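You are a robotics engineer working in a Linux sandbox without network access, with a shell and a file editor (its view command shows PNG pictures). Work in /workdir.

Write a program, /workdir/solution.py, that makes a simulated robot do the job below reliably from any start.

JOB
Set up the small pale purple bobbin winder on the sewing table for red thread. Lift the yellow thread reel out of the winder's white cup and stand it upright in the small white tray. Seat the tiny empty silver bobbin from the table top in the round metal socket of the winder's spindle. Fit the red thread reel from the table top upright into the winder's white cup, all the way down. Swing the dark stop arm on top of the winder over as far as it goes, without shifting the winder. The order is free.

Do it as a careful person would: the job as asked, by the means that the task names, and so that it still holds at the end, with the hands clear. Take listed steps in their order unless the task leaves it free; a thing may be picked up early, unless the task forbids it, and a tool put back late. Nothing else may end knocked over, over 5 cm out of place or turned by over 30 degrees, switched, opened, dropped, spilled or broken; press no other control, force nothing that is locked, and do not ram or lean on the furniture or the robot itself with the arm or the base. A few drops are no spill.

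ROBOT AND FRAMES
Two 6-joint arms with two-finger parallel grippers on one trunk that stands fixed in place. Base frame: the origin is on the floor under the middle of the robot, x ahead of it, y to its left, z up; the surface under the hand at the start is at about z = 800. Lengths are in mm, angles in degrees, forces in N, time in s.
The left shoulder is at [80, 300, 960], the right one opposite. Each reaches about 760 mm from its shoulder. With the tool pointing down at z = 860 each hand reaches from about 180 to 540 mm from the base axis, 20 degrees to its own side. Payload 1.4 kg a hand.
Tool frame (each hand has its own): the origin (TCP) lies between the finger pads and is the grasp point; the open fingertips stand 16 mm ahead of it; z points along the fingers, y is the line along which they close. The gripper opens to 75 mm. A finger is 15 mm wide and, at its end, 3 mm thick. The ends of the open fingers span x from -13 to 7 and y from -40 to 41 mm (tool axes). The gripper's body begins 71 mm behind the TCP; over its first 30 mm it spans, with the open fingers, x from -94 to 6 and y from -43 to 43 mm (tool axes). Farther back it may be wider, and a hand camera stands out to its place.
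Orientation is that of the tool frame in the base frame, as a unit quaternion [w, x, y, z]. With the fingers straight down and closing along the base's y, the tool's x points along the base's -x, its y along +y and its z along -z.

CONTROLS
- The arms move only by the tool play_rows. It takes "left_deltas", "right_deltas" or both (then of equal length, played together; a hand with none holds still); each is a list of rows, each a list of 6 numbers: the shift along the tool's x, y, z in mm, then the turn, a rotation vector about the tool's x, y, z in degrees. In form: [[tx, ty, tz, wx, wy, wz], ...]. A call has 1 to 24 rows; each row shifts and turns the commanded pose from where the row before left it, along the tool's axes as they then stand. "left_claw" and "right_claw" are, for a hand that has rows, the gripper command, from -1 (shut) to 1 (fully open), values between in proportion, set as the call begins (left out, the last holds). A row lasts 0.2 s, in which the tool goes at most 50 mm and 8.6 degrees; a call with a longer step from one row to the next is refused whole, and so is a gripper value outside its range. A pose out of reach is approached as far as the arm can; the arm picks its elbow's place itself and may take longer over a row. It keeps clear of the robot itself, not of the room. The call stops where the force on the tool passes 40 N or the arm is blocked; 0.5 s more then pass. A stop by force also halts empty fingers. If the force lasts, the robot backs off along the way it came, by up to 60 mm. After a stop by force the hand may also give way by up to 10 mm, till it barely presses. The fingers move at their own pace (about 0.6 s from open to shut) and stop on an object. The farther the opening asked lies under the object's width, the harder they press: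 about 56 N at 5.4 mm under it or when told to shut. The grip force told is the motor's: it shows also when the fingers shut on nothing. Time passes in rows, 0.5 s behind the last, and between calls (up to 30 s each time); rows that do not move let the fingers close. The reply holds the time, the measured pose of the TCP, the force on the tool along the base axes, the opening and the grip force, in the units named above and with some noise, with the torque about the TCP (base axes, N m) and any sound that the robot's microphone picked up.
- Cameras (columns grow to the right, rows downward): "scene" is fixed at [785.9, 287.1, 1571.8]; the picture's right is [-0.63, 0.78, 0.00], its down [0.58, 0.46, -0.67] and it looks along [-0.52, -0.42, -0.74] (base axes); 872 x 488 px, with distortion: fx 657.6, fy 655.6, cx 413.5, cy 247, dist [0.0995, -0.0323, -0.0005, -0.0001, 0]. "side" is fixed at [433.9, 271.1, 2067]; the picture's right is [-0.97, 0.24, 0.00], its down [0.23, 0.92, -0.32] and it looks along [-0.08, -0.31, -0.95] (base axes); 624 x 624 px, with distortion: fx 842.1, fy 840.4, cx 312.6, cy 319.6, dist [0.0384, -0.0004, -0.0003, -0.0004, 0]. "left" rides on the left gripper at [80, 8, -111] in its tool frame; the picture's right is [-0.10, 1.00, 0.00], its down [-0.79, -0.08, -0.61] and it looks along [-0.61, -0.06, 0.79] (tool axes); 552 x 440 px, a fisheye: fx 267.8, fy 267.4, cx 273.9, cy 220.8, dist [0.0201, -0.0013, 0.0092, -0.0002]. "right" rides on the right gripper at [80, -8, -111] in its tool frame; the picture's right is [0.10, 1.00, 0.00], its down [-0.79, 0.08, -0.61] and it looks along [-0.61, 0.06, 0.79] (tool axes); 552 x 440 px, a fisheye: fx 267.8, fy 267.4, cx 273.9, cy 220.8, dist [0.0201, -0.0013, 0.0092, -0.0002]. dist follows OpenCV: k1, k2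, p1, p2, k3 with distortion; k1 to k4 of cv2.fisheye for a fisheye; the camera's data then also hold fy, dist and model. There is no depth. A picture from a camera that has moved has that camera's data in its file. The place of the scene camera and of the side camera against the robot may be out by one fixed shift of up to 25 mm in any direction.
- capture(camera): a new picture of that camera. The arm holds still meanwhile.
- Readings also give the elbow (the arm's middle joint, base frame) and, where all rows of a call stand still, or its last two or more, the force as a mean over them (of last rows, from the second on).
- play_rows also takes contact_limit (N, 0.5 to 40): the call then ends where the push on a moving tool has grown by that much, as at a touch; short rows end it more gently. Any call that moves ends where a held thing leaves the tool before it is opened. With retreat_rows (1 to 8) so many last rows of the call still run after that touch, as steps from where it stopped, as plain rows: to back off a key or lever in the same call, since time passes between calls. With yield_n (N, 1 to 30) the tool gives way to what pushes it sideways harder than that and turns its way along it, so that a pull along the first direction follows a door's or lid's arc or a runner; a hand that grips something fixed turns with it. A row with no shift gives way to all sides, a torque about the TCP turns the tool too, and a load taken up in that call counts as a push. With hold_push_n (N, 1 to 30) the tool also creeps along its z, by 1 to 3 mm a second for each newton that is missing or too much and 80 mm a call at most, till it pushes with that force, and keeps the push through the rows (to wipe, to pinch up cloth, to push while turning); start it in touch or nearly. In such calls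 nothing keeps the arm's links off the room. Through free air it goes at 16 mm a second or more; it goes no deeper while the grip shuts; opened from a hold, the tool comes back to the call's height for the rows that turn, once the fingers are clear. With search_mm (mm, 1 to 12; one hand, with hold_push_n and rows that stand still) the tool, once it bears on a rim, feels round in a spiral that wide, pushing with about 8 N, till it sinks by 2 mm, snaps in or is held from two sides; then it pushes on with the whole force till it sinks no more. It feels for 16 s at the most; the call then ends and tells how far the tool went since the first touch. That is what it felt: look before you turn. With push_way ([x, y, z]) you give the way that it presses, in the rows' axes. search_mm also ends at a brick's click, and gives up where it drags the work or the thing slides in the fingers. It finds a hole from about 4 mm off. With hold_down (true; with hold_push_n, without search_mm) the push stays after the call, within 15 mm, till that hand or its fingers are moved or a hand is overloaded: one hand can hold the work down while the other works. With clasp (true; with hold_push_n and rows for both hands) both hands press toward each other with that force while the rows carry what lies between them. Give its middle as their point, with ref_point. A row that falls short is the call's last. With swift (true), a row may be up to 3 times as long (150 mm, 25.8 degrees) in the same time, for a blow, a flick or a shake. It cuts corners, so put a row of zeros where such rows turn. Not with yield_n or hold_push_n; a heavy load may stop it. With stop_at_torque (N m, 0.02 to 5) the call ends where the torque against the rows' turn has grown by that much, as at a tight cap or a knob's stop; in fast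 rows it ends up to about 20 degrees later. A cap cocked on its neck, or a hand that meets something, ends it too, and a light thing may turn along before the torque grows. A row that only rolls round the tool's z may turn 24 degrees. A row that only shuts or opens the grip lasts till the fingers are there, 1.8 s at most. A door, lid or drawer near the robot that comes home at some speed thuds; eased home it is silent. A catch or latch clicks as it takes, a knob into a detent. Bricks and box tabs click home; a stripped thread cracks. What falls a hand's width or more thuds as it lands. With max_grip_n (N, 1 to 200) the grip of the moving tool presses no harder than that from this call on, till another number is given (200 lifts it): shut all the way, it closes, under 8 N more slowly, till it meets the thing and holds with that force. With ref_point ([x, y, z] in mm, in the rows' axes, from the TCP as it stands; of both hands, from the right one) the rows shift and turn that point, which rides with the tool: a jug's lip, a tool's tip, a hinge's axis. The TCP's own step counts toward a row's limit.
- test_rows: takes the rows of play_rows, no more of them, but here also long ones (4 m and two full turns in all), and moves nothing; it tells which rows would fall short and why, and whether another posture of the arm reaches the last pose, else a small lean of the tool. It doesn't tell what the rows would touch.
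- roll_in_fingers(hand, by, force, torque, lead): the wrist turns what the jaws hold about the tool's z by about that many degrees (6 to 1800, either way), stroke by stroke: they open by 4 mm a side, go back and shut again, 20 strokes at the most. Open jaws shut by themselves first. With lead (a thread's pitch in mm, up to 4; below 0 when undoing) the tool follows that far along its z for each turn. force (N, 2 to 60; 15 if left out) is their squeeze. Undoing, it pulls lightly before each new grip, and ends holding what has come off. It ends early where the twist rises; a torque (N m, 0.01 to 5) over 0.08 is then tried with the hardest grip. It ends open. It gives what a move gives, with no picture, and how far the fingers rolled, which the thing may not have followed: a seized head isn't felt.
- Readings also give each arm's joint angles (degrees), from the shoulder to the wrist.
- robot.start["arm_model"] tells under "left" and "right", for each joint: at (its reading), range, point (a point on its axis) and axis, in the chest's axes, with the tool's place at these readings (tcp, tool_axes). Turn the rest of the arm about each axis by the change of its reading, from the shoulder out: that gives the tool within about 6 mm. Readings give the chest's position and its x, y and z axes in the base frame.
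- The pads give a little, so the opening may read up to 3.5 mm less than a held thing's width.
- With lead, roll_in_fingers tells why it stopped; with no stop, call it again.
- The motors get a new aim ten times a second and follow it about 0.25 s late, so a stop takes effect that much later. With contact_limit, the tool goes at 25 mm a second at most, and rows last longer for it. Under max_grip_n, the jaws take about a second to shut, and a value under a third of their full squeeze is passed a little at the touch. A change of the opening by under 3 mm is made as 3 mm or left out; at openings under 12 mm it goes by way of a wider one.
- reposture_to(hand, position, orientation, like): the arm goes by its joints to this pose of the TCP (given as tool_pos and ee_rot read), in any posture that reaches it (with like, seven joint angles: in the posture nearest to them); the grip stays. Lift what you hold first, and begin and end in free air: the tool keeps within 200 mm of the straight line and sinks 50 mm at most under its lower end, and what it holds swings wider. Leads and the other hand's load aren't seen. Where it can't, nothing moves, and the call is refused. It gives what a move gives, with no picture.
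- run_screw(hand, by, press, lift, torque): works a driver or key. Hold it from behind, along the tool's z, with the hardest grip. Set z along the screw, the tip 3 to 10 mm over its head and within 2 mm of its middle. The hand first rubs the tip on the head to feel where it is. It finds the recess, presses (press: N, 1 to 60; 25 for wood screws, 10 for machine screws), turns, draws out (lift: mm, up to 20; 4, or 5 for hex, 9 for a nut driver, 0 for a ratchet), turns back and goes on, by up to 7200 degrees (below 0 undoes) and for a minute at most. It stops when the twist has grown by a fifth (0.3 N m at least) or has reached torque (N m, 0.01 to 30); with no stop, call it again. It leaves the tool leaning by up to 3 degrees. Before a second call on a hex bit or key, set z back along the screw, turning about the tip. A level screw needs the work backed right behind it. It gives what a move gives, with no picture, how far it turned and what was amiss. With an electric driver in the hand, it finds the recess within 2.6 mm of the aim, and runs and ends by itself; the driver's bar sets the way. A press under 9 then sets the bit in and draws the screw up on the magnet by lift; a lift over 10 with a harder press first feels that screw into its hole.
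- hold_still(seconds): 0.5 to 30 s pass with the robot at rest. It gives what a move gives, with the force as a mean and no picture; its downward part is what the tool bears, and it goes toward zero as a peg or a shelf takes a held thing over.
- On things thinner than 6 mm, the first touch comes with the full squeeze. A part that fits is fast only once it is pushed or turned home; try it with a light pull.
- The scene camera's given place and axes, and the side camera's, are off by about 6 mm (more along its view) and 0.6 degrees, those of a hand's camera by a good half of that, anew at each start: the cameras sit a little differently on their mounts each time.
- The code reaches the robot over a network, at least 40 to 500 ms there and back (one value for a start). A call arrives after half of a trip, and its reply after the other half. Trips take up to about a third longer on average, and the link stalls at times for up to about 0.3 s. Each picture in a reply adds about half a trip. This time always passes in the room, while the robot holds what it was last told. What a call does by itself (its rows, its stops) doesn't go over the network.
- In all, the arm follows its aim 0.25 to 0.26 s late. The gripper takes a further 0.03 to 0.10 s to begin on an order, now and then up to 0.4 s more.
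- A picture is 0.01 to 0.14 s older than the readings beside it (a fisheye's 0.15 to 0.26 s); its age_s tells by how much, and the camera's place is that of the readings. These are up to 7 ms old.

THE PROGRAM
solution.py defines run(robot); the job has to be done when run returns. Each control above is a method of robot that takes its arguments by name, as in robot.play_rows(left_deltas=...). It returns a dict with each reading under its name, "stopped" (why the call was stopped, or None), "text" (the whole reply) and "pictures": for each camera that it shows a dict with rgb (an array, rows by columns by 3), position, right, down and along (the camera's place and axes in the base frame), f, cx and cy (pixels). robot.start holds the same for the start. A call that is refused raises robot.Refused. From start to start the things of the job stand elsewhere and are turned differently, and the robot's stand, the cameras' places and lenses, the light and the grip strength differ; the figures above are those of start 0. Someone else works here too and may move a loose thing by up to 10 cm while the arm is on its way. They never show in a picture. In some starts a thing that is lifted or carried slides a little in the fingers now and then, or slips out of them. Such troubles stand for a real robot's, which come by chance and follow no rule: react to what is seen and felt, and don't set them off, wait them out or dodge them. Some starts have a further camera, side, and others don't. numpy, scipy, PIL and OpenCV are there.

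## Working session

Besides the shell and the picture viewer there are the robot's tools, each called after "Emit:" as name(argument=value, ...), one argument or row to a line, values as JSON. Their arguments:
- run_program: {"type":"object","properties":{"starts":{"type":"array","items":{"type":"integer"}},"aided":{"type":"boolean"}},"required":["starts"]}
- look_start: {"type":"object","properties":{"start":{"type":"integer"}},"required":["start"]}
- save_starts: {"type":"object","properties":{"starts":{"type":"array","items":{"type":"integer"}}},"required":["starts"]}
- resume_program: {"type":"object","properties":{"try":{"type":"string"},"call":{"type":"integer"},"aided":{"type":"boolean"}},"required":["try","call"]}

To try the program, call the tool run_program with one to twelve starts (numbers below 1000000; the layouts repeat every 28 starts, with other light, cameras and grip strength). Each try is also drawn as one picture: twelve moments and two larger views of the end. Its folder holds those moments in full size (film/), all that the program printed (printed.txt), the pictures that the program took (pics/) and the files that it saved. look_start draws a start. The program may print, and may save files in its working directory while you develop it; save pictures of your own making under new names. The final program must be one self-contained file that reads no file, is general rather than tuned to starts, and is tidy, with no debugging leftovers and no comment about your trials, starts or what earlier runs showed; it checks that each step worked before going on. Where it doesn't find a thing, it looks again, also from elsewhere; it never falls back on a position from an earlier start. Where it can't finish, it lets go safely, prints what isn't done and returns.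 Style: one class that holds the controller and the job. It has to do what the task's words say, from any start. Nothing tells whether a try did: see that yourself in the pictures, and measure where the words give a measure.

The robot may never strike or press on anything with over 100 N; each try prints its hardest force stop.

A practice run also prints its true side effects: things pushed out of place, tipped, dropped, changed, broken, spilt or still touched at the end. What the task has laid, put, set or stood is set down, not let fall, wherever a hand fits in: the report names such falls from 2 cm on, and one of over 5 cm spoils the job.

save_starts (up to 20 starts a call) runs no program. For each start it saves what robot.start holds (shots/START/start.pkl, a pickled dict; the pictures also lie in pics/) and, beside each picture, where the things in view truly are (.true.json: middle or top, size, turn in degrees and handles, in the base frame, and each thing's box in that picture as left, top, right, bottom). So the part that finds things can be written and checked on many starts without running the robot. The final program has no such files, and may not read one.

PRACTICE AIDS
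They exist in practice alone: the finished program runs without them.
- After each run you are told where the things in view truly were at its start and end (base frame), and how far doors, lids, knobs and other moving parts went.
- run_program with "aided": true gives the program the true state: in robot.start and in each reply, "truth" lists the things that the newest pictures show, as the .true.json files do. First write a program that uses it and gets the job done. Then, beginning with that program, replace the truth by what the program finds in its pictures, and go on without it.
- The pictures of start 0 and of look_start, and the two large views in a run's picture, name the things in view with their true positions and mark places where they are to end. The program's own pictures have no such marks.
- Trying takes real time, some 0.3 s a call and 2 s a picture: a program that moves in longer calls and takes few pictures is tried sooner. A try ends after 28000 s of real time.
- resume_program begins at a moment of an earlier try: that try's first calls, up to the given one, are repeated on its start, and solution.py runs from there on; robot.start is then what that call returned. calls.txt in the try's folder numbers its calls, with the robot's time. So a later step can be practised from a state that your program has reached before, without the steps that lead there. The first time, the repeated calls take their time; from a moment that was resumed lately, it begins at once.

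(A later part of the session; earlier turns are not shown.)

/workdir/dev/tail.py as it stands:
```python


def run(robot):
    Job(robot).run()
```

```bash
cd /workdir/dev; cat mk.sh; wc -l p1_helpers.py p2_job.py tail.py shim.py lib.py; cat p1_helpers.py
```

```text
#!/bin/sh
cd /workdir/dev; cat p1_helpers.py p2_job.py ${1:-shim.py} $2 > ../solution.py; python -m pyflakes ../solution.py 2>/dev/null | grep -v "imported but unused"; python -c "import ast;ast.parse(open('/workdir/solution.py').read())"
  540 p1_helpers.py
  594 p2_job.py
    4 tail.py
   83 shim.py
   34 lib.py
 1255 total
"""Sets up the bobbin winder for red thread.

The motors' readings are only roughly true, so every thing is measured with a hand camera, by
fitting its outline to the edges in the picture, and the hand is steered by what is seen.
Lengths are in mm, angles in degrees; a pose is a 4 x 4 matrix in the base frame.
"""
import itertools
from types import SimpleNamespace

import cv2
import numpy as np
from scipy.optimize import least_squares
from scipy.spatial.transform import Rotation

# The winder's frame lies on the table under its middle, with its display facing -x.
BODY_MIDDLE, BODY_HALF, BODY_ROUND = np.array([0, 0, 29.0]), np.array([55.3, 90, 25.5]), 13.0
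SOCKET, SOCKET_RIM, SOCKET_RADIUS = np.array([10, -20, 58.0]), 63.7, 11.8
CUP, CUP_RIM, CUP_RADIUS = np.array([10, 55, 55.0]), 69.0, 17.9
PIVOT, LEVER_TRAVEL = np.array([28, -63, 66.5]), 25.0
LEVER_MIDDLE, LEVER_HALF, LEVER_ROUND = np.array([-28, 0, 0.0]), np.array([29.8, 4.85, 10.5]), 3.0
# The frames of the loose things lie in the middle of their undersides, z up.
REEL_RADIUS, REEL_HEIGHT, THREAD_RADIUS, THREAD_SPAN = 13.2, 56.0, 14.3, (3.7, 52.2)
BOBBIN_RADIUS, BOBBIN_HEIGHT, FLANGE, HUB_RADIUS = 10.2, 11.5, 0.7, 4.2
TRAY_HALF, TRAY_HEIGHT, TRAY_FLOOR = np.array([35.0, 65.0]), 14.0, 4.0

# The point between the fingers' lowest corners, in the tool frame.
TIP = np.array([4.0, 0, 16.0])
# Sections of a finger: distance behind its end, thickness, width.
FINGER = np.array([[0, 2.8, 13.5], [27.2, 7.75, 30.6], [60, 21.6, 51.3], [84, 31.7, 66.4]])
# The joints that move; how far their zeros may be out; how far friction lets them trail their aim.
JOINTS = [0, 1, 3, 4, 5, 6]
ZERO_SPREAD = np.array([0.7, 0.7, 0.7, 2, 2, 4])
FRICTION = np.array([0.08, 0.8, 0.35, 0.35, 0.2, 0.2])
ELBOW_LEAST = 28.0
TABLE = 800.0

# Pictures are balanced so that the table has this colour. A tint weighs the colour channels so
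# that the inner side of an edge comes out higher than the outer; ANY takes every edge.
WOOD = np.array([130.0, 97.0, 60.0])
PALE, DEEP, DARK, ANY = (0, 0, 1), (0, 0, -1), (-0.33, -0.34, -0.33), (0, 0, 0)
AHEAD, LEFT, UP = np.eye(3)


# ---------------------------------------------------------------- poses

def unit(v):
    return v / (np.linalg.norm(v, axis=-1, keepdims=True) + 1e-12)


def turn(degrees):
    """The rotation matrix of a rotation vector."""
    return cv2.Rodrigues(np.radians(np.asarray(degrees, float)))[0]


def turn_of(matrix):
    return np.degrees(Rotation.from_matrix(matrix).as_rotvec())


def pose(point=(0, 0, 0), axes=np.eye(3)):
    result = np.eye(4)
    result[:3, :3], result[:3, 3] = axes, point
    return result


def standing(point, yaw=0.0):
    return pose(point, turn(UP * yaw))


def apply(frame, points):
    return np.asarray(points, float) @ frame[:3, :3].T + frame[:3, 3]


def inverse(frame):
    return pose(-frame[:3, :3].T @ frame[:3, 3], frame[:3, :3].T)


def nudged(frame, step):
    """The pose shifted by step[:3] and turned about its origin by step[3:], in base axes."""
    return pose(frame[:3, 3] + step[:3], turn(step[3:]) @ frame[:3, :3])


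def shifted(frame, shift):
    return pose(frame[:3, 3] + shift, frame[:3, :3])


def step_between(start, end):
    return np.r_[end[:3, 3] - start[:3, 3], turn_of(end[:3, :3] @ start[:3, :3].T)]


def lean_of(frame):
    return np.degrees(np.arccos(np.clip(frame[2, 2], -1, 1)))


def bearing(v):
    return np.degrees(np.arctan2(v[1], v[0]))


def level(heading):
    return np.array([np.cos(np.radians(heading)), np.sin(np.radians(heading)), 0])


def hand_pose(tip, heading, tilt):
    """The tool with its tip at a point, jaws level, fingers tilted from plumb toward a heading."""
    axes = turn(UP * heading) @ turn([0, 180 - tilt, 0])
    return pose(np.asarray(tip) - axes @ TIP, axes)


# ---------------------------------------------------------------- cameras

def eye_of(picture):
    axes = np.c_[picture["right"], picture["down"], picture["along"]]
    return pose(picture["position"], Rotation.from_matrix(axes).as_matrix())


def view_of(picture, eye, gain):
    rgb = (picture["rgb"] * gain).astype(np.float32)
    return {"eye": eye, "lens": np.r_[picture["dist"][::-1], 1], "focal": np.array([picture["f"], picture["fy"]]),
            "centre": np.array([picture["cx"], picture["cy"]]), "rgb": rgb, "light": (rgb / 255) ** 1.8,
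            "hidden": np.zeros(rgb.shape[:2], np.uint8)}


def project(view, points):
    """Pixels of points of the base frame in a fisheye view."""
    local = apply(inverse(view["eye"]), points)
    off_axis = np.hypot(local[..., 0], local[..., 1]) + 1e-9
    angle = np.minimum(np.arctan2(off_axis, local[..., 2]), 1.7)
    scale = angle * np.polyval(view["lens"], angle ** 2) / off_axis
    return local[..., :2] * scale[..., None] * view["focal"] + view["centre"]


def sample(image, pixels, outside=0, method=cv2.INTER_CUBIC):
    """The image's values at a two-dimensional array of pixels."""
    return cv2.remap(image, pixels.astype(np.float32), None, method, borderValue=outside)


def covered(view, solids, margin=3):
    """The view with the pictures of convex solids, given as point clouds, marked as hidden."""
    mask = np.zeros_like(view["hidden"])
    for points in solids:
        pixels = np.clip(project(view, points), -2000, 2000)
        cv2.fillConvexPoly(mask, cv2.convexHull(np.round(pixels).astype(np.int32)), 1)
    mask = cv2.dilate(mask, cv2.getStructuringElement(cv2.MORPH_ELLIPSE, (2 * margin + 1,) * 2))
    return {**view, "hidden": view["hidden"] | mask}


def is_open(view, pixels):
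    return sample(view["hidden"], pixels, 1, cv2.INTER_NEAREST) == 0


# ---------------------------------------------------------------- solids

def box_points(low, high, count=5):
    axes = [np.linspace(a, b, count) for a, b in zip(low, high)]
    return np.array(list(itertools.product(*axes)))


def ring(radius, height, angles):
    return np.c_[radius * np.cos(angles), radius * np.sin(angles), np.full(len(angles), height)]


def drum_points(radius, low, high):
    angles = np.radians(np.arange(0, 360, 20))
    return np.vstack([ring(radius, z, angles) for z in (low, (low + high) / 2, high)])


def gripper_solids(width):
    """The gripper as convex point clouds in the tool frame."""
    solids = [box_points((-94, -46, -101), (6, 46, -68)), box_points((-90, -40, -200), (-5, 40, -101))]
    for side, (a, b) in itertools.product((-1, 1), zip(FINGER, FINGER[1:])):
        solids.append(np.array([
            [TIP[0] - far * broad, side * (width / 2 + outer * thick), TIP[2] - back]
            for back, thick, broad in np.linspace(a, b, 6) for far in (0, 0.5, 1) for outer in (0, 1)]))
    return solids


# ---------------------------------------------------------------- outlines
# An outline is a function of the eye's place in the thing's frame. It gives one row for each edge
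# point in sight: the point, the edge's direction, the outward direction and the tint.

def edges(points, along, outward, tint):
    return np.hstack([np.broadcast_to(part, np.shape(points)) for part in (points, along, outward, tint)])


def line_edges(a, b, outward, tint, count):
    a, b = np.array(a, float), np.array(b, float)
    return edges(np.linspace(a, b, count + 2)[1:-1], unit(b - a), outward, tint)


def circle_edges(radius, height, angles, tint, middle=(0, 0), outward=None):
    radial = ring(1, 0, angles)
    return edges(radial * radius + [*middle, height], np.cross(UP, radial),
                 radial if outward is None else outward, tint)


def rounded_box_edges(eye, middle, half, radius, tint, spacing):
    eye, core = eye - middle, half - radius
    points, normals = [], []
    for k, side_i, side_j, way in itertools.product(range(3), (-1, 1), (-1, 1), (-1, 1)):
        i, j = (k + 1) % 3, (k + 2) % 3
        to_eye = np.array([eye[i] - side_i * core[i], eye[j] - side_j * core[j]])
        angle = np.arctan2(to_eye[1], to_eye[0]) + way * np.arccos(min(1, radius / np.hypot(*to_eye)))
        if np.cos(angle) * side_i >= 0 and np.sin(angle) * side_j >= 0:
            count = max(2, int(2 * core[k] / spacing))
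            row, normal = np.zeros((2, count, 3))
            row[:, k] = np.linspace(-core[k], core[k], count)
            row[:, [i, j]] = side_i * core[i], side_j * core[j]
            normal[:, [i, j]] = np.cos(angle), np.sin(angle)
            points.append(row)
            normals.append(normal)
    normals = np.vstack(normals)
    points = np.vstack(points) + radius * normals
    return edges(points + middle, unit(np.cross(normals, points - eye)), normals, tint)


def winder_outline(eye):
    """The body, the mouths of socket and cup, the display and the frame of the switch."""
    facing = np.radians(bearing(eye - CUP))
    parts = [rounded_box_edges(eye, BODY_MIDDLE, BODY_HALF, BODY_ROUND, PALE, 4.0),
             circle_edges(SOCKET_RADIUS, SOCKET_RIM, np.radians(np.arange(0, 360, 20)), DARK, SOCKET[:2]),
             circle_edges(CUP_RADIUS, CUP_RIM, facing + np.linspace(-1.2, 1.2, 12), DEEP, CUP[:2])]
    if eye[0] < -BODY_HALF[0] - 20:
        x, (left, right), (low, high) = -55.6, (-12.5, 42.5), (19.0, 38.8)
        parts += [line_edges((x, left, low), (x, right, low), -UP, DARK, 14),
                  line_edges((x, left, high), (x, right, high), UP, DARK, 14),
                  line_edges((x, left, low), (x, left, high), (0, -1, 0), DARK, 8),
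                  line_edges((x, right, low), (x, right, high), (0, 1, 0), DARK, 8),
                  line_edges((-55.1, -64.1, 42), (-55.1, -45, 42), UP, DARK, 6),
                  line_edges((-55.1, -64.1, 20), (-55.1, -64.1, 42), (0, -1, 0), DARK, 6)]
    return np.vstack(parts)


def lever_outline(eye):
    """The stop arm's ends and its side toward the socket, which the pushing fingers leave in sight."""
    rows = rounded_box_edges(eye, LEVER_MIDDLE, LEVER_HALF, LEVER_ROUND, DARK, 1.2)
    return rows[rows[:, 7] > -0.5]


def lever_at(winder, angle):
    return winder @ standing(PIVOT, -angle)


def tray_outline(eye):
    parts = []
    for axis, side in itertools.product((0, 1), (-1, 1)):
        outward, along = np.eye(3)[axis] * side, np.eye(3)[1 - axis] * (TRAY_HALF[1 - axis] - 10)
        middle = outward * TRAY_HALF[axis] + UP * (1.5 if eye @ outward > TRAY_HALF[axis] else TRAY_HEIGHT - 0.5)
        parts.append(line_edges(middle - along, middle + along, outward, PALE, int(TRAY_HALF[1 - axis] / 3)))
    return np.vstack(parts)


def reel_outline(eye):
    """The thread's sides and ends, and the rims of the white caps."""
    facing = np.radians(bearing(eye))
    graze = np.arccos(min(1, THREAD_RADIUS / np.hypot(*eye[:2])))
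    near, far = facing + np.linspace(-0.8, 0.8, 11) * graze, facing + np.pi + np.linspace(-1.6, 1.6, 17)
    parts = [line_edges(*(outward * THREAD_RADIUS + UP * z for z in THREAD_SPAN), outward, ANY, 12)
             for outward in ring(1, 0, facing + np.array([-graze, graze]))]
    for end, thread_end, outward in zip((0, REEL_HEIGHT), THREAD_SPAN, (-UP, UP)):
        parts.append(circle_edges(REEL_RADIUS, thread_end, near, DEEP, outward=outward))
        if (eye[2] - end) * outward[2] > 8:
            parts.append(circle_edges(REEL_RADIUS, end, far, PALE))
        else:
            parts.append(circle_edges(REEL_RADIUS, end, near, PALE, outward=outward))
    return np.vstack(parts)


def bobbin_outline(eye):
    """The flanges' faces that look toward the eye, less what the near flange and the hub hide."""
    angles = np.radians(bearing(eye) + np.arange(0, 360, 10))
    near, far = (BOBBIN_HEIGHT, FLANGE) if eye[2] > BOBBIN_HEIGHT / 2 else (0, BOBBIN_HEIGHT - FLANGE)
    rim = circle_edges(BOBBIN_RADIUS, far, angles, ANY)
    sight = eye - rim[:, :3]
    passing = rim[:, :2] + sight[:, :2] * np.clip((near - far) / (sight[:, 2:] + 1e-9), 0, 1)
    way = unit(sight[:, :2])
    ahead = -(rim[:, :2] * way).sum(1, keepdims=True)
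    behind_hub = (ahead[:, 0] > 0) & (np.linalg.norm(rim[:, :2] + way * ahead, axis=1) < HUB_RADIUS + 0.5)
    in_sight = (np.linalg.norm(passing, axis=1) > BOBBIN_RADIUS + 2) & ~behind_hub
    return np.vstack([circle_edges(BOBBIN_RADIUS, near, angles, ANY), rim[in_sight]])


def sunk(outline, depth):
    """The outline of a thing that stands so deep in a hole."""
    return lambda eye: (rows := outline(eye))[rows[:, 2] >= depth]


def finger_outline(width):
    parts = []
    for side in (-1, 1):
        across = np.array([0, side, 0.0])
        inner = [TIP + across * width / 2 - UP * back for back in FINGER[:, 0]]
        outer = [point + across * thick for point, thick in zip(inner, FINGER[:, 1])]
        far = [point - [broad, 0, 0] for point, broad in zip(inner, FINGER[:, 2])]
        parts += [line_edges(inner[0] + across, outer[0] - across, UP, DARK, 4),
                  line_edges(outer[0], outer[1], across, DARK, 10),
                  line_edges(outer[1], (outer[1] + 3 * outer[2]) / 4, across, DARK, 10),
                  line_edges(far[0], (far[1] + 2 * far[2]) / 3, -across, DARK, 16)]
    return np.vstack(parts)


# ---------------------------------------------------------------- fitting outlines to pictures

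def lay_out(view, outline, frame):
    """The outline's unhidden rows at a pose, with their pixels and outward normals in the picture."""
    rows = outline(apply(inverse(frame), view["eye"][:3, 3]))
    pixels, along, outward = project(view, apply(frame, rows[:, :3] + 0.02 * np.stack(
        [0 * rows[:, :3], rows[:, 3:6], rows[:, 6:9]])))
    normals = unit(along - pixels)[:, ::-1] * [1, -1]
    normals *= np.sign(((outward - pixels) * normals).sum(1, keepdims=True))
    keep = is_open(view, pixels[None])[0]
    return rows[keep], pixels[keep], normals[keep]


def contrast(inner, outer, tints):
    """The step across an edge, and its size against the light there."""
    change = inner - outer
    step = np.where(tints.any(-1), (change * tints).sum(-1), np.linalg.norm(change, axis=-1) / 1.7)
    return step, step / (0.04 + (inner + outer).mean(-1))


def trace(view, outline, frame, reach):
    """Seeks each edge point across its edge: the points, the pixels found, the normals, the hits."""
    rows, pixels, normals = lay_out(view, outline, frame)
    if not len(rows):
        return rows[:, :3], pixels, normals, np.zeros(0, bool)
    offsets = np.arange(-reach - 1.5, reach + 1.6, 0.5)
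    profile = sample(view["light"], pixels[:, None] + offsets[:, None] * normals[:, None])
    step, strength = contrast(profile[:, :-4], profile[:, 4:], rows[:, None, 9:])
    peaks = (step[:, 1:-1] >= step[:, :-2]) & (step[:, 1:-1] >= step[:, 2:]) & (strength[:, 1:-1] > 0.08)
    merit = peaks * np.minimum(strength[:, 1:-1], 0.5) * (1 - 0.5 * np.abs(offsets[3:-3]) / reach)
    best, index = merit.argmax(1) + 1, np.arange(len(rows))
    a, b, c = (step[index, best + k] for k in (-1, 0, 1))
    offset = offsets[best + 2] + 0.25 * np.clip((c - a) / np.maximum(2 * b - a - c, 1e-9), -1, 1)
    return rows[:, :3], pixels + normals * offset[:, None], normals, merit.max(1) > 0


def fit_outline(view, outline, start, spread, reaches=(5, 3, 2, 1.5), expected=None):
    """The pose that lays the outline on the picture's edges, within a spread of the expected one.

    Also gives the share of the unhidden edge points that then lie on an edge, and their number.
    """
    frame, expected = start, start if expected is None else expected
    prior = 0.5 / np.asarray(spread, float)
    for reach in reaches:
        points, found, normals, hit = trace(view, outline, frame, reach)
        if hit.sum() < 8:
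            return start, 0.0, 0
        for _ in range(3):
            tried = [frame] + [nudged(frame, 0.01 * axis) for axis in np.eye(6)]
            miss = ((project(view, np.stack([apply(f, points) for f in tried])) - found) * normals).sum(-1)
            slope = (miss[1:] - miss[0]) / 0.01
            weight = hit / (1 + (miss[0] / (0.25 * reach)) ** 2)
            frame = nudged(frame, -np.linalg.solve(
                (slope * weight) @ slope.T + np.diag(prior ** 2),
                (slope * weight) @ miss[0] + prior ** 2 * step_between(expected, frame)))
    on_edge = hit & (np.abs(miss[0]) < 0.8)
    return frame, on_edge.mean(), int(on_edge.sum())


def scan_outline(view, outline, frame, shifts):
    """The pose, among shifted ones, at which the outline meets the most contrast."""
    rows, _, normals = lay_out({**view, "hidden": 0 * view["hidden"]}, outline, frame)
    if not len(rows):
        return frame
    pixels = project(view, apply(frame, rows[:, :3]) + shifts[:, None])
    inner, outer = (sample(view["light"], pixels + way * normals, method=cv2.INTER_LINEAR) for way in (-1, 1))
    merit = np.clip(contrast(inner, outer, rows[:, 9:])[1], 0, 0.3)
    return shifted(frame, shifts[np.where(is_open(view, pixels), merit, 0.06).mean(1).argmax()])


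def crossing(sightings, height):
    """The point that best agrees with sightings (eye, point), each sure of its way but less of its range."""
    weight = np.diag([0, 0, 1 / 3.0 ** 2])
    total = weight @ (UP * height)
    for eye, point in sightings:
        distance, along = np.linalg.norm(point - eye), np.outer(*[unit(point - eye)] * 2)
        trust = (np.eye(3) - along) / (0.002 * distance) ** 2 + along / (7e-5 * distance ** 2) ** 2
        weight, total = weight + trust, total + trust @ point
    return np.linalg.solve(weight, total)


def grid(*spans):
    """Shifts that fill a box; each span is (direction, how far either way, spacing)."""
    runs = [np.arange(-far, far + 1e-6, spacing)[:, None] * way for way, far, spacing in spans]
    return np.array([sum(parts) for parts in itertools.product(*runs)])


# ---------------------------------------------------------------- finding things

# For each thing: its outline, the half size of its box, and the height at which its colour is
# sought, with the least and the greatest area that the patch may have there.
KINDS = {
    "winder": (winder_outline, (56, 90, 27.5), 40, (4000, 60000)),
    "tray": (tray_outline, (35, 65, 7), 8, (3500, 16000)),
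    "bobbin": (bobbin_outline, (10.3, 10.3, 5.8), 8, (90, 1300)),
    "red": (reel_outline, (13.5, 13.5, 28), 26, (300, 7000)),
    "yellow": (reel_outline, (13.5, 13.5, 28), 26, (300, 7000)),
}
# The stretch of table that is searched, in cells of 2 mm.
CELLS = np.stack(np.meshgrid(np.arange(200, 760, 2.0), np.arange(-580, 380, 2.0), [0], indexing="ij"), -1)[:, :, 0]


def colour_mask(view, name):
    """The pixels that may belong to a thing. The bobbin is a mirror: it is anything but wood."""
    red, green, blue = cv2.split(np.log(cv2.GaussianBlur(view["rgb"], (0, 0), 0.8) + 3))
    purple = red + blue - 2 * green
    if name == "winder":
        return (blue > red - 0.35) & (purple > 0.03) & (green > np.log(50))
    if name == "tray":
        return (blue > red - 0.35) & (purple < 0.06) & (green > np.log(85))
    if name == "red":
        return (red > green + 0.75) & (red > np.log(30))
    if name == "yellow":
        return (green > blue + 0.85) & (red < green + 0.5) & (green > np.log(25))
    usual = np.log(cv2.medianBlur(np.clip(view["rgb"], 0, 255).astype(np.uint8), 61) + 3.0)
    return (blue - red > np.minimum(usual[..., 2] - usual[..., 0] + 0.2, -0.4)) | (green < usual[..., 1] - 0.8)


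def patches(view, name, table):
    """The places on the table where a patch of the thing's colour and size shows."""
    _, _, height, (least, most) = KINDS[name]
    pixels = project(view, CELLS + UP * (table + height))
    mask = sample(colour_mask(view, name).astype(np.uint8), pixels, 0, cv2.INTER_NEAREST) & is_open(view, pixels)
    _, _, boxes, middles = cv2.connectedComponentsWithStats(cv2.morphologyEx(mask, cv2.MORPH_CLOSE, np.ones((3, 3))))
    return [CELLS[int(row), int(column)] + UP * table for box, (column, row) in zip(boxes[1:], middles[1:])
            if least < 4 * box[4] < most and max(box[2:4]) ** 2 < 8 * box[4]]


def shows_colour(view, name, frame):
    """Whether the thread of a reel at this pose has that reel's colour. Other things always pass."""
    if name not in ("red", "yellow"):
        return True
    pixels = project(view, apply(frame, np.linspace(UP * 22, UP * 40, 10)))[None]
    return sample(colour_mask(view, name).astype(np.uint8), pixels, 0, cv2.INTER_NEAREST).mean() > 0.4


def spot_winder(view):
    """The winder's pose, sought in the whole picture without trusting the camera's place."""
    shifts = grid((AHEAD, 32, 4), (LEFT, 32, 4), (UP, 16, 8))
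    for point, yaw in itertools.product(patches(view, "winder", TABLE), sorted(range(-180, 180, 10), key=abs)):
        start = scan_outline(view, winder_outline, standing(point, yaw), shifts)
        frame, share, count = fit_outline(view, winder_outline, start, (20, 20, 20, 5, 5, 10), (10, 8, 5, 3, 2, 1.5))
        if share > 0.75 and count > 120:
            return frame
    return None


def table_map(views):
    """The y of the table's right edge, and for each cell how far off the nearest large fixture is
    and how far the bare top reaches round it."""
    wood, other = np.zeros((2, *CELLS.shape[:2]), np.uint8)
    for view in views:
        pixels = project(view, CELLS + UP * TABLE)
        red, _, blue = cv2.split(sample(view["rgb"], pixels, 0, cv2.INTER_LINEAR))
        seen = is_open(view, pixels).astype(np.uint8)
        wood |= cv2.morphologyEx(seen & (blue < 0.62 * red), cv2.MORPH_OPEN, np.ones((5, 5)))
        other |= seen
    top = cv2.fillConvexPoly(np.zeros_like(wood), cv2.convexHull(cv2.findNonZero(wood)), 1)
    fixtures = cv2.morphologyEx(top & other & (1 - wood), cv2.MORPH_OPEN, np.ones((25, 25)))
    return (CELLS[0, np.argmax(wood.sum(0) > 40), 1],
            *(2 * cv2.distanceTransform(free, cv2.DIST_L2, 5) for free in (1 - fixtures, wood)))


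def cell_values(cells, points):
    rows, columns = np.clip((points - CELLS[0, 0])[..., :2] / 2, 0, np.array(cells.shape) - 1).astype(int).T
    return cells[rows, columns]


def solid_of(name, frame):
    """The thing at a pose as a convex point cloud."""
    half = np.array(KINDS[name][1], float)
    if half[0] == half[1]:
        return apply(frame, drum_points(half[0], 0, 2 * half[2]))
    return apply(frame, box_points(half * [-1, -1, 0], half * [1, 1, 2]))


def boxes_of(name):
    """The room that a thing takes, as boxes (middle, half size) in its own frame."""
    half = np.array(KINDS[name][1], float)
    boxes = [(UP * half[2], half)]
    if name == "winder":
        boxes += [(CUP, (19, 19, CUP_RIM - CUP[2])), (PIVOT + LEVER_MIDDLE, LEVER_HALF)]
    return boxes


def gap_to(points, name, frame):
    local = apply(inverse(frame), points)
    return min(np.linalg.norm(np.maximum(np.abs(local - middle) - half, 0), axis=1).min()
               for middle, half in boxes_of(name))


# ---------------------------------------------------------------- kinematics

def arm_of(start, hand):
    model, chest = start["arm_model"][hand], np.array(start["chest position"])
    limits = np.array(model["range"])[JOINTS].T + [[4], [-4]]
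    limits[0, 2] = ELBOW_LEAST
    return {"points": np.array(model["point"])[JOINTS] + chest, "axes": unit(np.array(model["axis"])[JOINTS]),
            "rest": np.array(model["at"])[JOINTS], "limits": limits,
            "tool": pose(model["tcp"] + chest, Rotation.from_matrix(np.transpose(model["tool_axes"])).as_matrix())}


def forward(arm, angles):
    """The tool's pose at these joint angles, and its change for one degree of each joint."""
    frame, points, axes = np.eye(4), [], []
    for point, axis, angle in zip(arm["points"], arm["axes"], angles - arm["rest"]):
        points.append(apply(frame, point))
        axes.append(frame[:3, :3] @ axis)
        swing = turn(axis * angle)
        frame = frame @ pose(point - swing @ point, swing)
    tool = frame @ arm["tool"]
    return tool, np.vstack([np.radians(np.cross(axes, tool[:3, 3] - points)).T, np.transpose(axes)])


def joint_step(arm, angles, target, damping=0.003):
    """The change of the joints that brings the tool toward a pose, and how far off it is."""
    weight = np.repeat([1, 3], 3)
    tool, slope = forward(arm, angles)
    miss, slope = step_between(tool, target) * weight, slope * weight[:, None]
    return np.linalg.solve(slope.T @ slope + damping * np.eye(6), slope.T @ miss), np.linalg.norm(miss)


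def solve_joints(arm, target, angles):
    """The joint angles for a tool pose, or None where it is out of reach."""
    for _ in range(25):
        change, miss = joint_step(arm, angles, target)
        if miss < 0.01:
            return angles
        angles = np.clip(angles + change * min(1, 20 / np.abs(change).max()), *arm["limits"])
    return None


def calibrated(arm, mount, sightings, winder):
    """The arm with its joints' zeros set so that all sightings put the winder in one level place."""
    def misses(values):
        trial, frame = {**arm, "rest": arm["rest"] - values[:6]}, nudged(winder, values[6:].dot(np.eye(6)[[0, 1, 5]]))
        steps = [step_between(frame, forward(trial, angles)[0] @ mount @ seen) for angles, seen in sightings]
        return np.r_[values[:6] / ZERO_SPREAD, (steps / np.repeat([1, 0.3], 3)).ravel()]

    values = least_squares(misses, np.zeros(9), loss="soft_l1", f_scale=2).x
    return {**arm, "rest": arm["rest"] - values[:6]}, nudged(winder, values[6:].dot(np.eye(6)[[0, 1, 5]]))
```

```bash
cd /workdir/dev; cat p2_job.py | head -420
```

```text
# ---------------------------------------------------------------- the job

# Places to look from: reach and heading from the shoulder, height over the table, tilt.
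LOOKOUTS = [(300, 0, 160, 15), (380, 15, 185, 15), (420, 27, 185, 15), (440, 42, 185, 15), (480, 22, 140, 38),
            (300, 40, 160, 15), (380, 50, 150, 30), (520, 48, 150, 30), (480, -5, 150, 25), (260, -8, 150, 10)]
CARRYING_HEIGHT, REACH = 135.0, 660.0
# How far the hand may pass the table's edge toward the wall; how far a fixture may overhang its foot.
WALL_GAP, OVERHANG = 15.0, 30.0
# How far the pose of a thing that is measured anew may be from the noted one, in shift and in turn.
SPREADS = {"winder": (10, 10, 3, 1, 1, 3), "tray": (10, 10, 1, 0.3, 0.3, 3), "loose": (20, 20, 20, 0.1, 0.1, 0.01),
           "seated": (0.5, 0.5, 1, 10, 10, 0.01)}
LEAST_SHARE = {"winder": 0.6, "tray": 0.65, "bobbin": 0.6, "red": 0.42, "yellow": 0.42}

# How each thing is carried. Taking it: its width, the tip's height over its underside, the opening
# that goes round it, and the heights at which the hand looks on the way down. Setting it in its
# holder: the place there, the height that it comes from, how far its far edge dips, how far out
# it starts, how exactly it is lined up, the step (outward, down) by which it is pressed home, and
# how near the floor it has to be when it is let go.
REEL = dict(width=27.0, tip=30.0, opening=52.0, rises=(45,), dip=0.0, press=(0, 3), down=5.0)
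LOADS = {
    "bobbin": SimpleNamespace(width=20.5, tip=6.3, opening=36.0, rises=(45, 18), holder="winder", seat=SOCKET,
                              hover=11.0, dip=8.0, lead=-1.0, across=0.6, press=(2.5, 1), down=3.2),
    "yellow": SimpleNamespace(**REEL, holder="tray", seat=UP * TRAY_FLOOR, hover=8.0, lead=2.0, across=3.0),
    "red": SimpleNamespace(**REEL, holder="winder", seat=CUP, hover=19.0, lead=1.2, across=1.0),
}
STEPS = {"bobbin": "the empty bobbin is not seated in the spindle's socket",
         "yellow": "the yellow reel is not standing in the tray",
         "red": "the red reel is not down in the cup",
         "lever": "the stop arm is not swung over"}


class Job:
    def __init__(self, robot):
        self.robot, self.reading = robot, robot.start
        self.hands = {side: self.new_hand(side) for side in ("right", "left")}
        self.hand = self.hands["right"]
        self.held = self.grip = None
        self.wall = self.room = self.bare = None

    def new_hand(self, side):
        """All that is known of an arm: as told by the robot, and as it proves to be."""
        arm = arm_of(self.reading, side)
        mount = inverse(self.told_pose(side)) @ eye_of(self.reading["pictures"][side])
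        return SimpleNamespace(side=side, told=arm, arm=arm, mount=mount, gain=None, aim=arm["rest"],
                               sag=np.zeros(6), friction=FRICTION, places={})

    @property
    def places(self):
        """The poses of the things, as the working hand has measured them."""
        return self.hand.places

    # ------------------------------------------------------------ readings

    def told_pose(self, side):
        w, x, y, z = self.reading[side + "_ee_rot"]
        return pose(self.reading[side + "_tool_pos"], Rotation.from_quat([x, y, z, w]).as_matrix())

    def angles(self):
        rounded = np.array(self.reading[self.hand.side + "_joint angles"])[JOINTS]
        return rounded + joint_step(self.hand.told, rounded, self.told_pose(self.hand.side), damping=0.05)[0]

    def tool(self):
        return forward(self.hand.arm, self.angles())[0]

    def width(self):
        return self.reading[self.hand.side + "_width"]

    # ------------------------------------------------------------ moving

    def play(self, aims, rest=1, **options):
        """Leads the arm's aim through these joint angles and waits some rows. False if stopped."""
        hand, rows = self.hand, []
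        frame = forward(hand.told, hand.aim)[0]
        for hand.aim in aims:
            step = step_between(frame, forward(hand.told, hand.aim)[0])
            count = int(max(np.linalg.norm(step[:3]) / 48, np.linalg.norm(step[3:]) / 8.4)) + 1
            for _ in range(count):
                rows.append((step.reshape(2, 3) @ frame[:3, :3] / count).ravel().tolist())
                frame = nudged(frame, step / count)
        rows += [[0.0] * 6] * rest
        for first in range(0, len(rows), 24):
            self.reading = self.robot.play_rows(**{hand.side + "_deltas": rows[first:first + 24]}, **options)
            if self.reading["stopped"]:
                hand.aim = self.angles()
                return False
        return True

    def follow(self, path, learn=True):
        """Moves through joint angles, aiming beyond each by the joint's sag and friction.

        In free air, what is missing at the end teaches both.
        """
        hand, path = self.hand, np.vstack([self.angles(), path])
        steps = np.diff(path, axis=0)
        ways = np.clip(steps / 0.1, -1, 1)
        aims = path[1:] + hand.sag + ways * hand.friction
        if not self.play([aims[0] - steps[0], *aims] if len(aims) > 1 else aims):
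            return False
        if learn:
            missing = np.clip(path[-1] - self.angles(), -0.6, 0.6)
            hand.sag = hand.sag + 0.35 * missing
            hand.friction = np.clip(hand.friction + 0.2 * missing * ways[-1], 0, 1.5)
        return True

    def glide(self, *targets, pace=30.0, learn=True):
        """Moves in straight lines through tool poses, so many mm a row."""
        path, frame = [self.angles()], self.tool()
        for target in targets:
            step = step_between(frame, target)
            count = int(max(np.linalg.norm(step[:3]) / pace, np.linalg.norm(step[3:]) / 5)) + 1
            for share in np.linspace(0, 1, count + 1)[1:]:
                angles = solve_joints(self.hand.arm, nudged(frame, share * step), path[-1])
                if angles is not None:
                    path.append(angles)
            if angles is None:
                return False
            frame = target
        return self.follow(path[1:], learn)

    def joints_for(self, shift, joints):
        """The change of a few joints that shifts the tool; friction keeps the others still."""
        change = np.zeros(6)
        change[joints] = np.linalg.lstsq(forward(self.hand.arm, self.angles())[1][:3, joints], shift, rcond=None)[0]
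        return change

    def lower(self, depth):
        """Sinks by the shoulder alone, which keeps the hand true to its line."""
        return self.follow([self.angles() + self.joints_for(-UP * depth, [1])], learn=False)

    def press(self, shift):
        """Shifts the aim further, whether or not the hand has followed it so far."""
        return self.play([self.hand.aim + self.joints_for(shift, [0, 1, 2])])

    def rise(self, height):
        return self.glide(shifted(self.tool(), UP * height), pace=8)

    def settle(self, target, across=1.5, upright=2.0):
        """Brings the tool to a pose, correcting till it is within so many mm across and in height."""
        for _ in range(14):
            miss = step_between(self.tool(), target)
            if np.linalg.norm(miss[:3]) > 5 or np.linalg.norm(miss[3:]) > 2:
                moved = self.glide(target, pace=8)
            elif np.hypot(*miss[:2]) > across or abs(miss[2]) > upright:
                moved = self.follow([self.angles() + self.joints_for(miss[:3] * [1, 1, abs(miss[2]) > upright], [0, 1, 3])])
            else:
                return True
            if not moved:
                break
        return False

    def outward(self, point):
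        """The heading from the shoulder to a point."""
        return bearing(point - self.hand.arm["points"][0])

    def can_reach(self, target):
        seed = np.array([self.outward(target[:3, 3]), 40, 70, 40, 90, 0])
        return solve_joints(self.hand.arm, target, seed) is not None

    def overhead(self, frame):
        """The pose above this one at carrying height, drawn back as far as the arm's reach demands."""
        tip = apply(frame, TIP)
        high = shifted(frame, UP * max(0, TABLE + CARRYING_HEIGHT - tip[2]))
        drawn_back = (shifted(high, -back * level(self.outward(tip))) for back in range(0, 200, 10))
        return next((target for target in drawn_back if self.can_reach(target)), frame)

    def travel(self, target):
        """Goes to a pose, over the top of all that stands on the table unless it is close by."""
        if np.hypot(*step_between(self.tool(), target)[:2]) < 15:
            return self.glide(target, pace=15)
        return self.glide(self.overhead(self.tool()), self.overhead(target), target)

    def go_to_lookout(self, reach, heading, height, tilt):
        shoulder = self.hand.arm["points"][0]
        heading *= -np.sign(shoulder[1])
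        target = hand_pose([*shoulder[:2], TABLE + height] + reach * level(heading), heading, tilt)
        return (self.room is None or self.clearance(target, 75) > 10) and self.travel(target)

    def set_jaws(self, opening):
        self.play([], rest=4, **{self.hand.side + "_claw": float(np.clip(opening / 38 - 1, -1, 1))})

    def change_to(self, side):
        """Draws the working hand back to its own side and goes on with the other."""
        self.go_to_lookout(*LOOKOUTS[-1])
        self.hand = self.hands[side]

    # ------------------------------------------------------------ seeing

    def picture(self):
        self.play([], rest=1)
        return self.robot.capture(camera=self.hand.side)["pictures"][self.hand.side]

    def look(self):
        picture, tool = self.picture(), self.tool()
        view = view_of(picture, tool @ self.hand.mount, self.hand.gain)
        return covered(view, [apply(tool, solid) for solid in gripper_solids(self.width())])

    def adjust_camera(self):
        """Balances the colours on the table, and finds the camera's true place from the fingers."""
        hand, picture = self.hand, self.picture()
        view = view_of(picture, self.tool() @ hand.mount, 1.0)
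        below = apply(self.tool(), TIP) * [1, 1, 0] + box_points((0, -90, TABLE), (120, 90, TABLE), 12)
        gain = WOOD / np.median(sample(view["rgb"], project(view, below)[None])[0], axis=0)
        view, rows = view_of(picture, hand.mount, gain), finger_outline(self.width())
        start = scan_outline(view, lambda eye: rows, np.eye(4), grid((AHEAD, 8, 1), (LEFT, 8, 1), (UP, 8, 2)))
        fingers, share, _ = fit_outline(view, lambda eye: rows, start, (5, 5, 5, 0.4, 0.4, 0.4), expected=np.eye(4))
        if share > 0.6:
            hand.mount, hand.gain = inverse(fingers) @ hand.mount, gain
        return share > 0.6

    def calibrate(self):
        """Learns the arm's true joint zeros from views of the winder, and takes stock of the table."""
        hand, views, sightings = self.hand, [], []
        for lookout in LOOKOUTS:
            if self.go_to_lookout(*lookout) and (hand.gain is not None or self.adjust_camera()):
                views.append((self.angles(), self.look()))
                frame = spot_winder(views[-1][1])
                if frame is not None:
                    sightings.append((self.angles(), inverse(views[-1][1]["eye"]) @ frame))
            if len(sightings) >= 4 and len(views) >= 5:
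                break
        if len(sightings) < 3:
            return False
        seen = forward(hand.told, sightings[-1][0])[0] @ hand.mount @ sightings[-1][1]
        guess = standing([*seen[:2, 3], TABLE], bearing(seen[:3, 0]))
        hand.arm, self.places["winder"] = calibrated(hand.told, hand.mount, sightings, guess)
        views = [{**view, "eye": forward(hand.arm, angles)[0] @ hand.mount} for angles, view in views]
        for name in ("yellow", "tray", "red", "bobbin"):
            if any(self.spot(view, name) for view in views):
                nearest = sorted(views, key=lambda view: np.linalg.norm((view["eye"] - self.places[name])[:3, 3]))
                any(self.spot(view, name) for view in nearest)
        if self.room is None:
            self.wall, self.room, self.bare = table_map([self.without(view, self.places) for view in views])
        return True

    def without(self, view, names):
        """The view with these things hidden, and what the hand holds."""
        solids = [apply(self.places[name], box_points(middle - half, middle + half))
                  for name in names for middle, half in boxes_of(name)]
        return covered(view, solids + ([solid_of(self.held, self.tool() @ self.grip)] if self.held else []), margin=4)

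    def depth_of(self, name, frame):
        """How deep a thing at this pose is sunk in the socket or the cup."""
        local = apply(inverse(self.places["winder"]), frame[:3, 3])
        return max([0] + [rim - local[2] for middle, rim in ((SOCKET, SOCKET_RIM), (CUP, CUP_RIM))
                          if name in LOADS and np.hypot(*(local - middle)[:2]) < 10])

    def spot(self, view, name):
        """Seeks a thing in the whole picture, and notes its place."""
        if name == "winder":
            frame = spot_winder(self.without(view, []))
            if frame is not None:
                self.places[name] = frame
            return frame is not None
        on_table = self.without(view, [other for other in self.places if other != name and (other != "tray" or name == "bobbin")])
        far, yaws = (24, range(-90, 90, 10)) if name == "tray" else (14, [0])
        guesses = [(on_table, standing(point, yaw), far) for point in patches(on_table, name, TABLE) for yaw in yaws
                   if min(np.hypot(*(point - hand.arm["points"][0])[:2]) for hand in self.hands.values()) < REACH]
        if name in ("red", "yellow"):
            guesses.append((view, standing(apply(self.places["winder"], CUP)), 4))
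        fits = [(None, 0, 0)]
        for where, guess, far in guesses:
            outline = sunk(KINDS[name][0], self.depth_of(name, guess))
            start = scan_outline(where, outline, guess, grid((AHEAD, far, 2), (LEFT, far, 2)))
            fit = fit_outline(where, outline, start, (20, 20, 0.5, 0.1, 0.1, 10 if name == "tray" else 0.01))
            if fit[1] > LEAST_SHARE[name] and fit[2] >= 30 and shows_colour(where, name, fit[0]):
                fits.append(fit)
        frame = max(fits, key=lambda fit: fit[1] * fit[2])[0]
        if frame is not None:
            self.places[name] = standing(frame[:3, 3], bearing(frame[:3, 0]))
        return frame is not None

    def find(self, name):
        """Looks for a thing from where the hand is, then from one lookout after the other."""
        noted = self.places.pop(name, None)
        if self.spot(self.look(), name) or any(
                self.go_to_lookout(*lookout) and self.spot(self.look(), name) for lookout in LOOKOUTS):
            return True
        if name == "winder":
            self.places[name] = noted
        return False

    def track(self, view, name, far=10):
        """Measures a thing anew near its noted place. False if it is not there."""
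        noted, view = self.places[name], self.without(view, [])
        depth = self.depth_of(name, noted)
        outline = sunk(KINDS[name][0], depth)
        seated = name == "bobbin" and depth > 0
        spread = SPREADS["seated"] if seated else SPREADS.get(name, SPREADS["loose"])
        start = scan_outline(view, outline, noted, grid((AHEAD, far, 1), (LEFT, far, 1)))
        frame, share, count = fit_outline(view, outline, start, spread, expected=noted)
        if share < LEAST_SHARE[name] or count < 20 or not shows_colour(view, name, frame):
            return False
        if seated and solid_of(name, frame)[:, 2].min() < self.home_of(name)[2] - 2:
            return False  # That is the ring of the empty socket.
        self.places[name] = frame
        return True

    def still_held(self):
        return self.width() > LOADS[self.held].width - 6

    def track_held(self, view, far):
        """Measures how the held thing sits in the fingers, which keep it in their middle."""
        tool, outline = self.tool(), KINDS[self.held][0]
        hand = standing(apply(tool, TIP), bearing(np.cross(tool[:3, 1], UP)))
        view, noted = {**view, "eye": inverse(hand) @ view["eye"]}, inverse(hand) @ tool @ self.grip
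        start = scan_outline(view, outline, noted, grid((UP, far, 0.5)))
        frame, share, count = fit_outline(view, outline, start, (0.7, 0.01, 3, 0.01, 1, 0.01), (3, 2, 1.5), noted)
        if share > 0.5 and count > 15:
            self.grip = inverse(tool) @ hand @ frame

    def lever_angle(self, view):
        """How far the stop arm is swung. None if it is not made out."""
        winder = self.places["winder"]
        fits = [fit_outline(view, lever_outline, lever_at(winder, angle), (0.2, 0.2, 0.2, 0.01, 0.01, 10))
                for angle in range(0, 40, 4)]
        frame, share, count = max(fits, key=lambda fit: fit[1] * fit[2])
        return -bearing((inverse(winder) @ frame)[:3, 0]) if share > 0.55 and count > 10 else None

    # ------------------------------------------------------------ planning

    def home_of(self, name):
        """Where the middle of a thing's underside is to end."""
        return apply(self.places[LOADS[name].holder], LOADS[name].seat)

    def grasp_pose(self, name, point, heading, tilt):
        return hand_pose(point + UP * LOADS[name].tip - 1.5 * level(heading), heading, tilt)

    def clearance(self, tool, opening, but=None):
        """The least gap between the hand and the table, the wall, the fixtures and the things."""
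        camera = self.hand.mount[:3, 3] + box_points((-18,) * 3, (18,) * 3, 3)
        points = apply(tool, np.vstack(gripper_solids(opening) + [camera]))
        gaps = [gap_to(points, name, frame) for name, frame in self.places.items() if name != but]
        return min(*gaps, apply(tool, camera)[:, 2].min() - TABLE, points[:, 1].min() - self.wall + WALL_GAP,
                   cell_values(self.room, points).min() - OVERHANG)

    def heading_for(self, name, point, tilt, gap):
        """The heading, as near to straight out as can be, on which the hand gets at a point."""
        for swing in (0, 8, -8, 16, -16, 25, -25, 35, -35, 50, -50):
            heading = self.outward(point) + swing
            tool = self.grasp_pose(name, point, heading, tilt)
            if self.clearance(tool, LOADS[name].opening, name) > gap and all(
                    self.can_reach(shifted(tool, UP * rise)) for rise in (0, 45)):
                return heading
        return None

    def plan(self, name, start, goal, dip=0.0):
        """The tilt, and the headings for taking a thing and setting it down. None if there are none."""
        for gap, tilt in itertools.product((12, 6, 2), (38, 44, 32, 50, 26, 57)):
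            taking = self.heading_for(name, start, tilt, gap)
            setting = None if taking is None else self.heading_for(name, goal, tilt - dip, min(gap, 3))
            if setting is not None:
                return tilt, taking, setting
        return None

    def free_spots(self, name, near):
        """Places on the bare table that are well clear of all else, the nearest first."""
        spots = CELLS[::10, ::10].reshape(-1, 3) + UP * TABLE
        spots = spots[(cell_values(self.bare, spots) > 40) & (cell_values(self.room, spots) > 90)]
        spots = spots[np.linalg.norm(spots - self.hands["right"].arm["points"][0], axis=1) < 540]
        return (spot for spot in spots[np.argsort(np.linalg.norm(spots - near, axis=1))]
                if all(gap_to(spot[None], other, frame) > 60 for other, frame in self.places.items() if other != name))

    # ------------------------------------------------------------ handling

    def pick(self, name, heading, tilt):
        """Takes a thing, measuring it again at each stage of the way down."""
        load, height, sightings = LOADS[name], self.places[name][2, 3], []

        def above(rise):
            return shifted(self.grasp_pose(name, self.places[name][:3, 3], heading, tilt), UP * rise)

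        self.set_jaws(load.opening)
        self.travel(above(load.rises[0]))
        for rise in (*load.rises, 0, 0):
            there = self.settle(above(rise), *((2, 3) if rise else (1.2, 0.9)))
            view = self.look()
            if not there or not self.track(view, name, 8 if sightings else 24):
                del self.places[name]
                return False
            sightings.append((view["eye"][:3, 3], self.places[name][:3, 3]))
            self.places[name] = standing(crossing(sightings, height))
        self.set_jaws(0)
        if abs(self.width() - load.width) > 5:
            self.set_jaws(load.opening)
            return False
        self.held, self.grip = name, inverse(self.tool()) @ standing(self.places.pop(name)[:3, 3], heading)
        self.grip[1, 3] = 0
        self.rise(25)
        self.track_held(self.look(), 4)
        return self.still_held()

    def holding_pose(self, point, heading, dip=0.0):
        """The tool pose that has the held thing's underside at a point."""
        return pose(point, turn(UP * heading) @ turn(LEFT * dip)) @ inverse(self.grip)

    def release(self):
        """Takes the push off the held thing, lets go of it and lifts the hand clear."""
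        load = LOADS[self.held]
        self.places[self.held], self.held = standing((self.tool() @ self.grip)[:3, 3]), None
        self.follow([self.angles()], learn=False)
        self.set_jaws(load.width + 10)
        self.rise(load.rises[0])

    def put(self, name, heading):
        """Lowers the held thing into its holder and lets go once it is down.

        The bobbin goes in with its far edge first, and is slid outward till the socket's wall stops it.
        """
        load = LOADS[name]

        def above(rise):
            return self.holding_pose(self.home_of(name) + UP * rise + load.lead * level(heading), heading, load.dip)

        def measure(far):
            view = self.look()
            if far:
                self.track_held(view, far)
            return self.still_held() and self.track(view, load.holder, 12)
```

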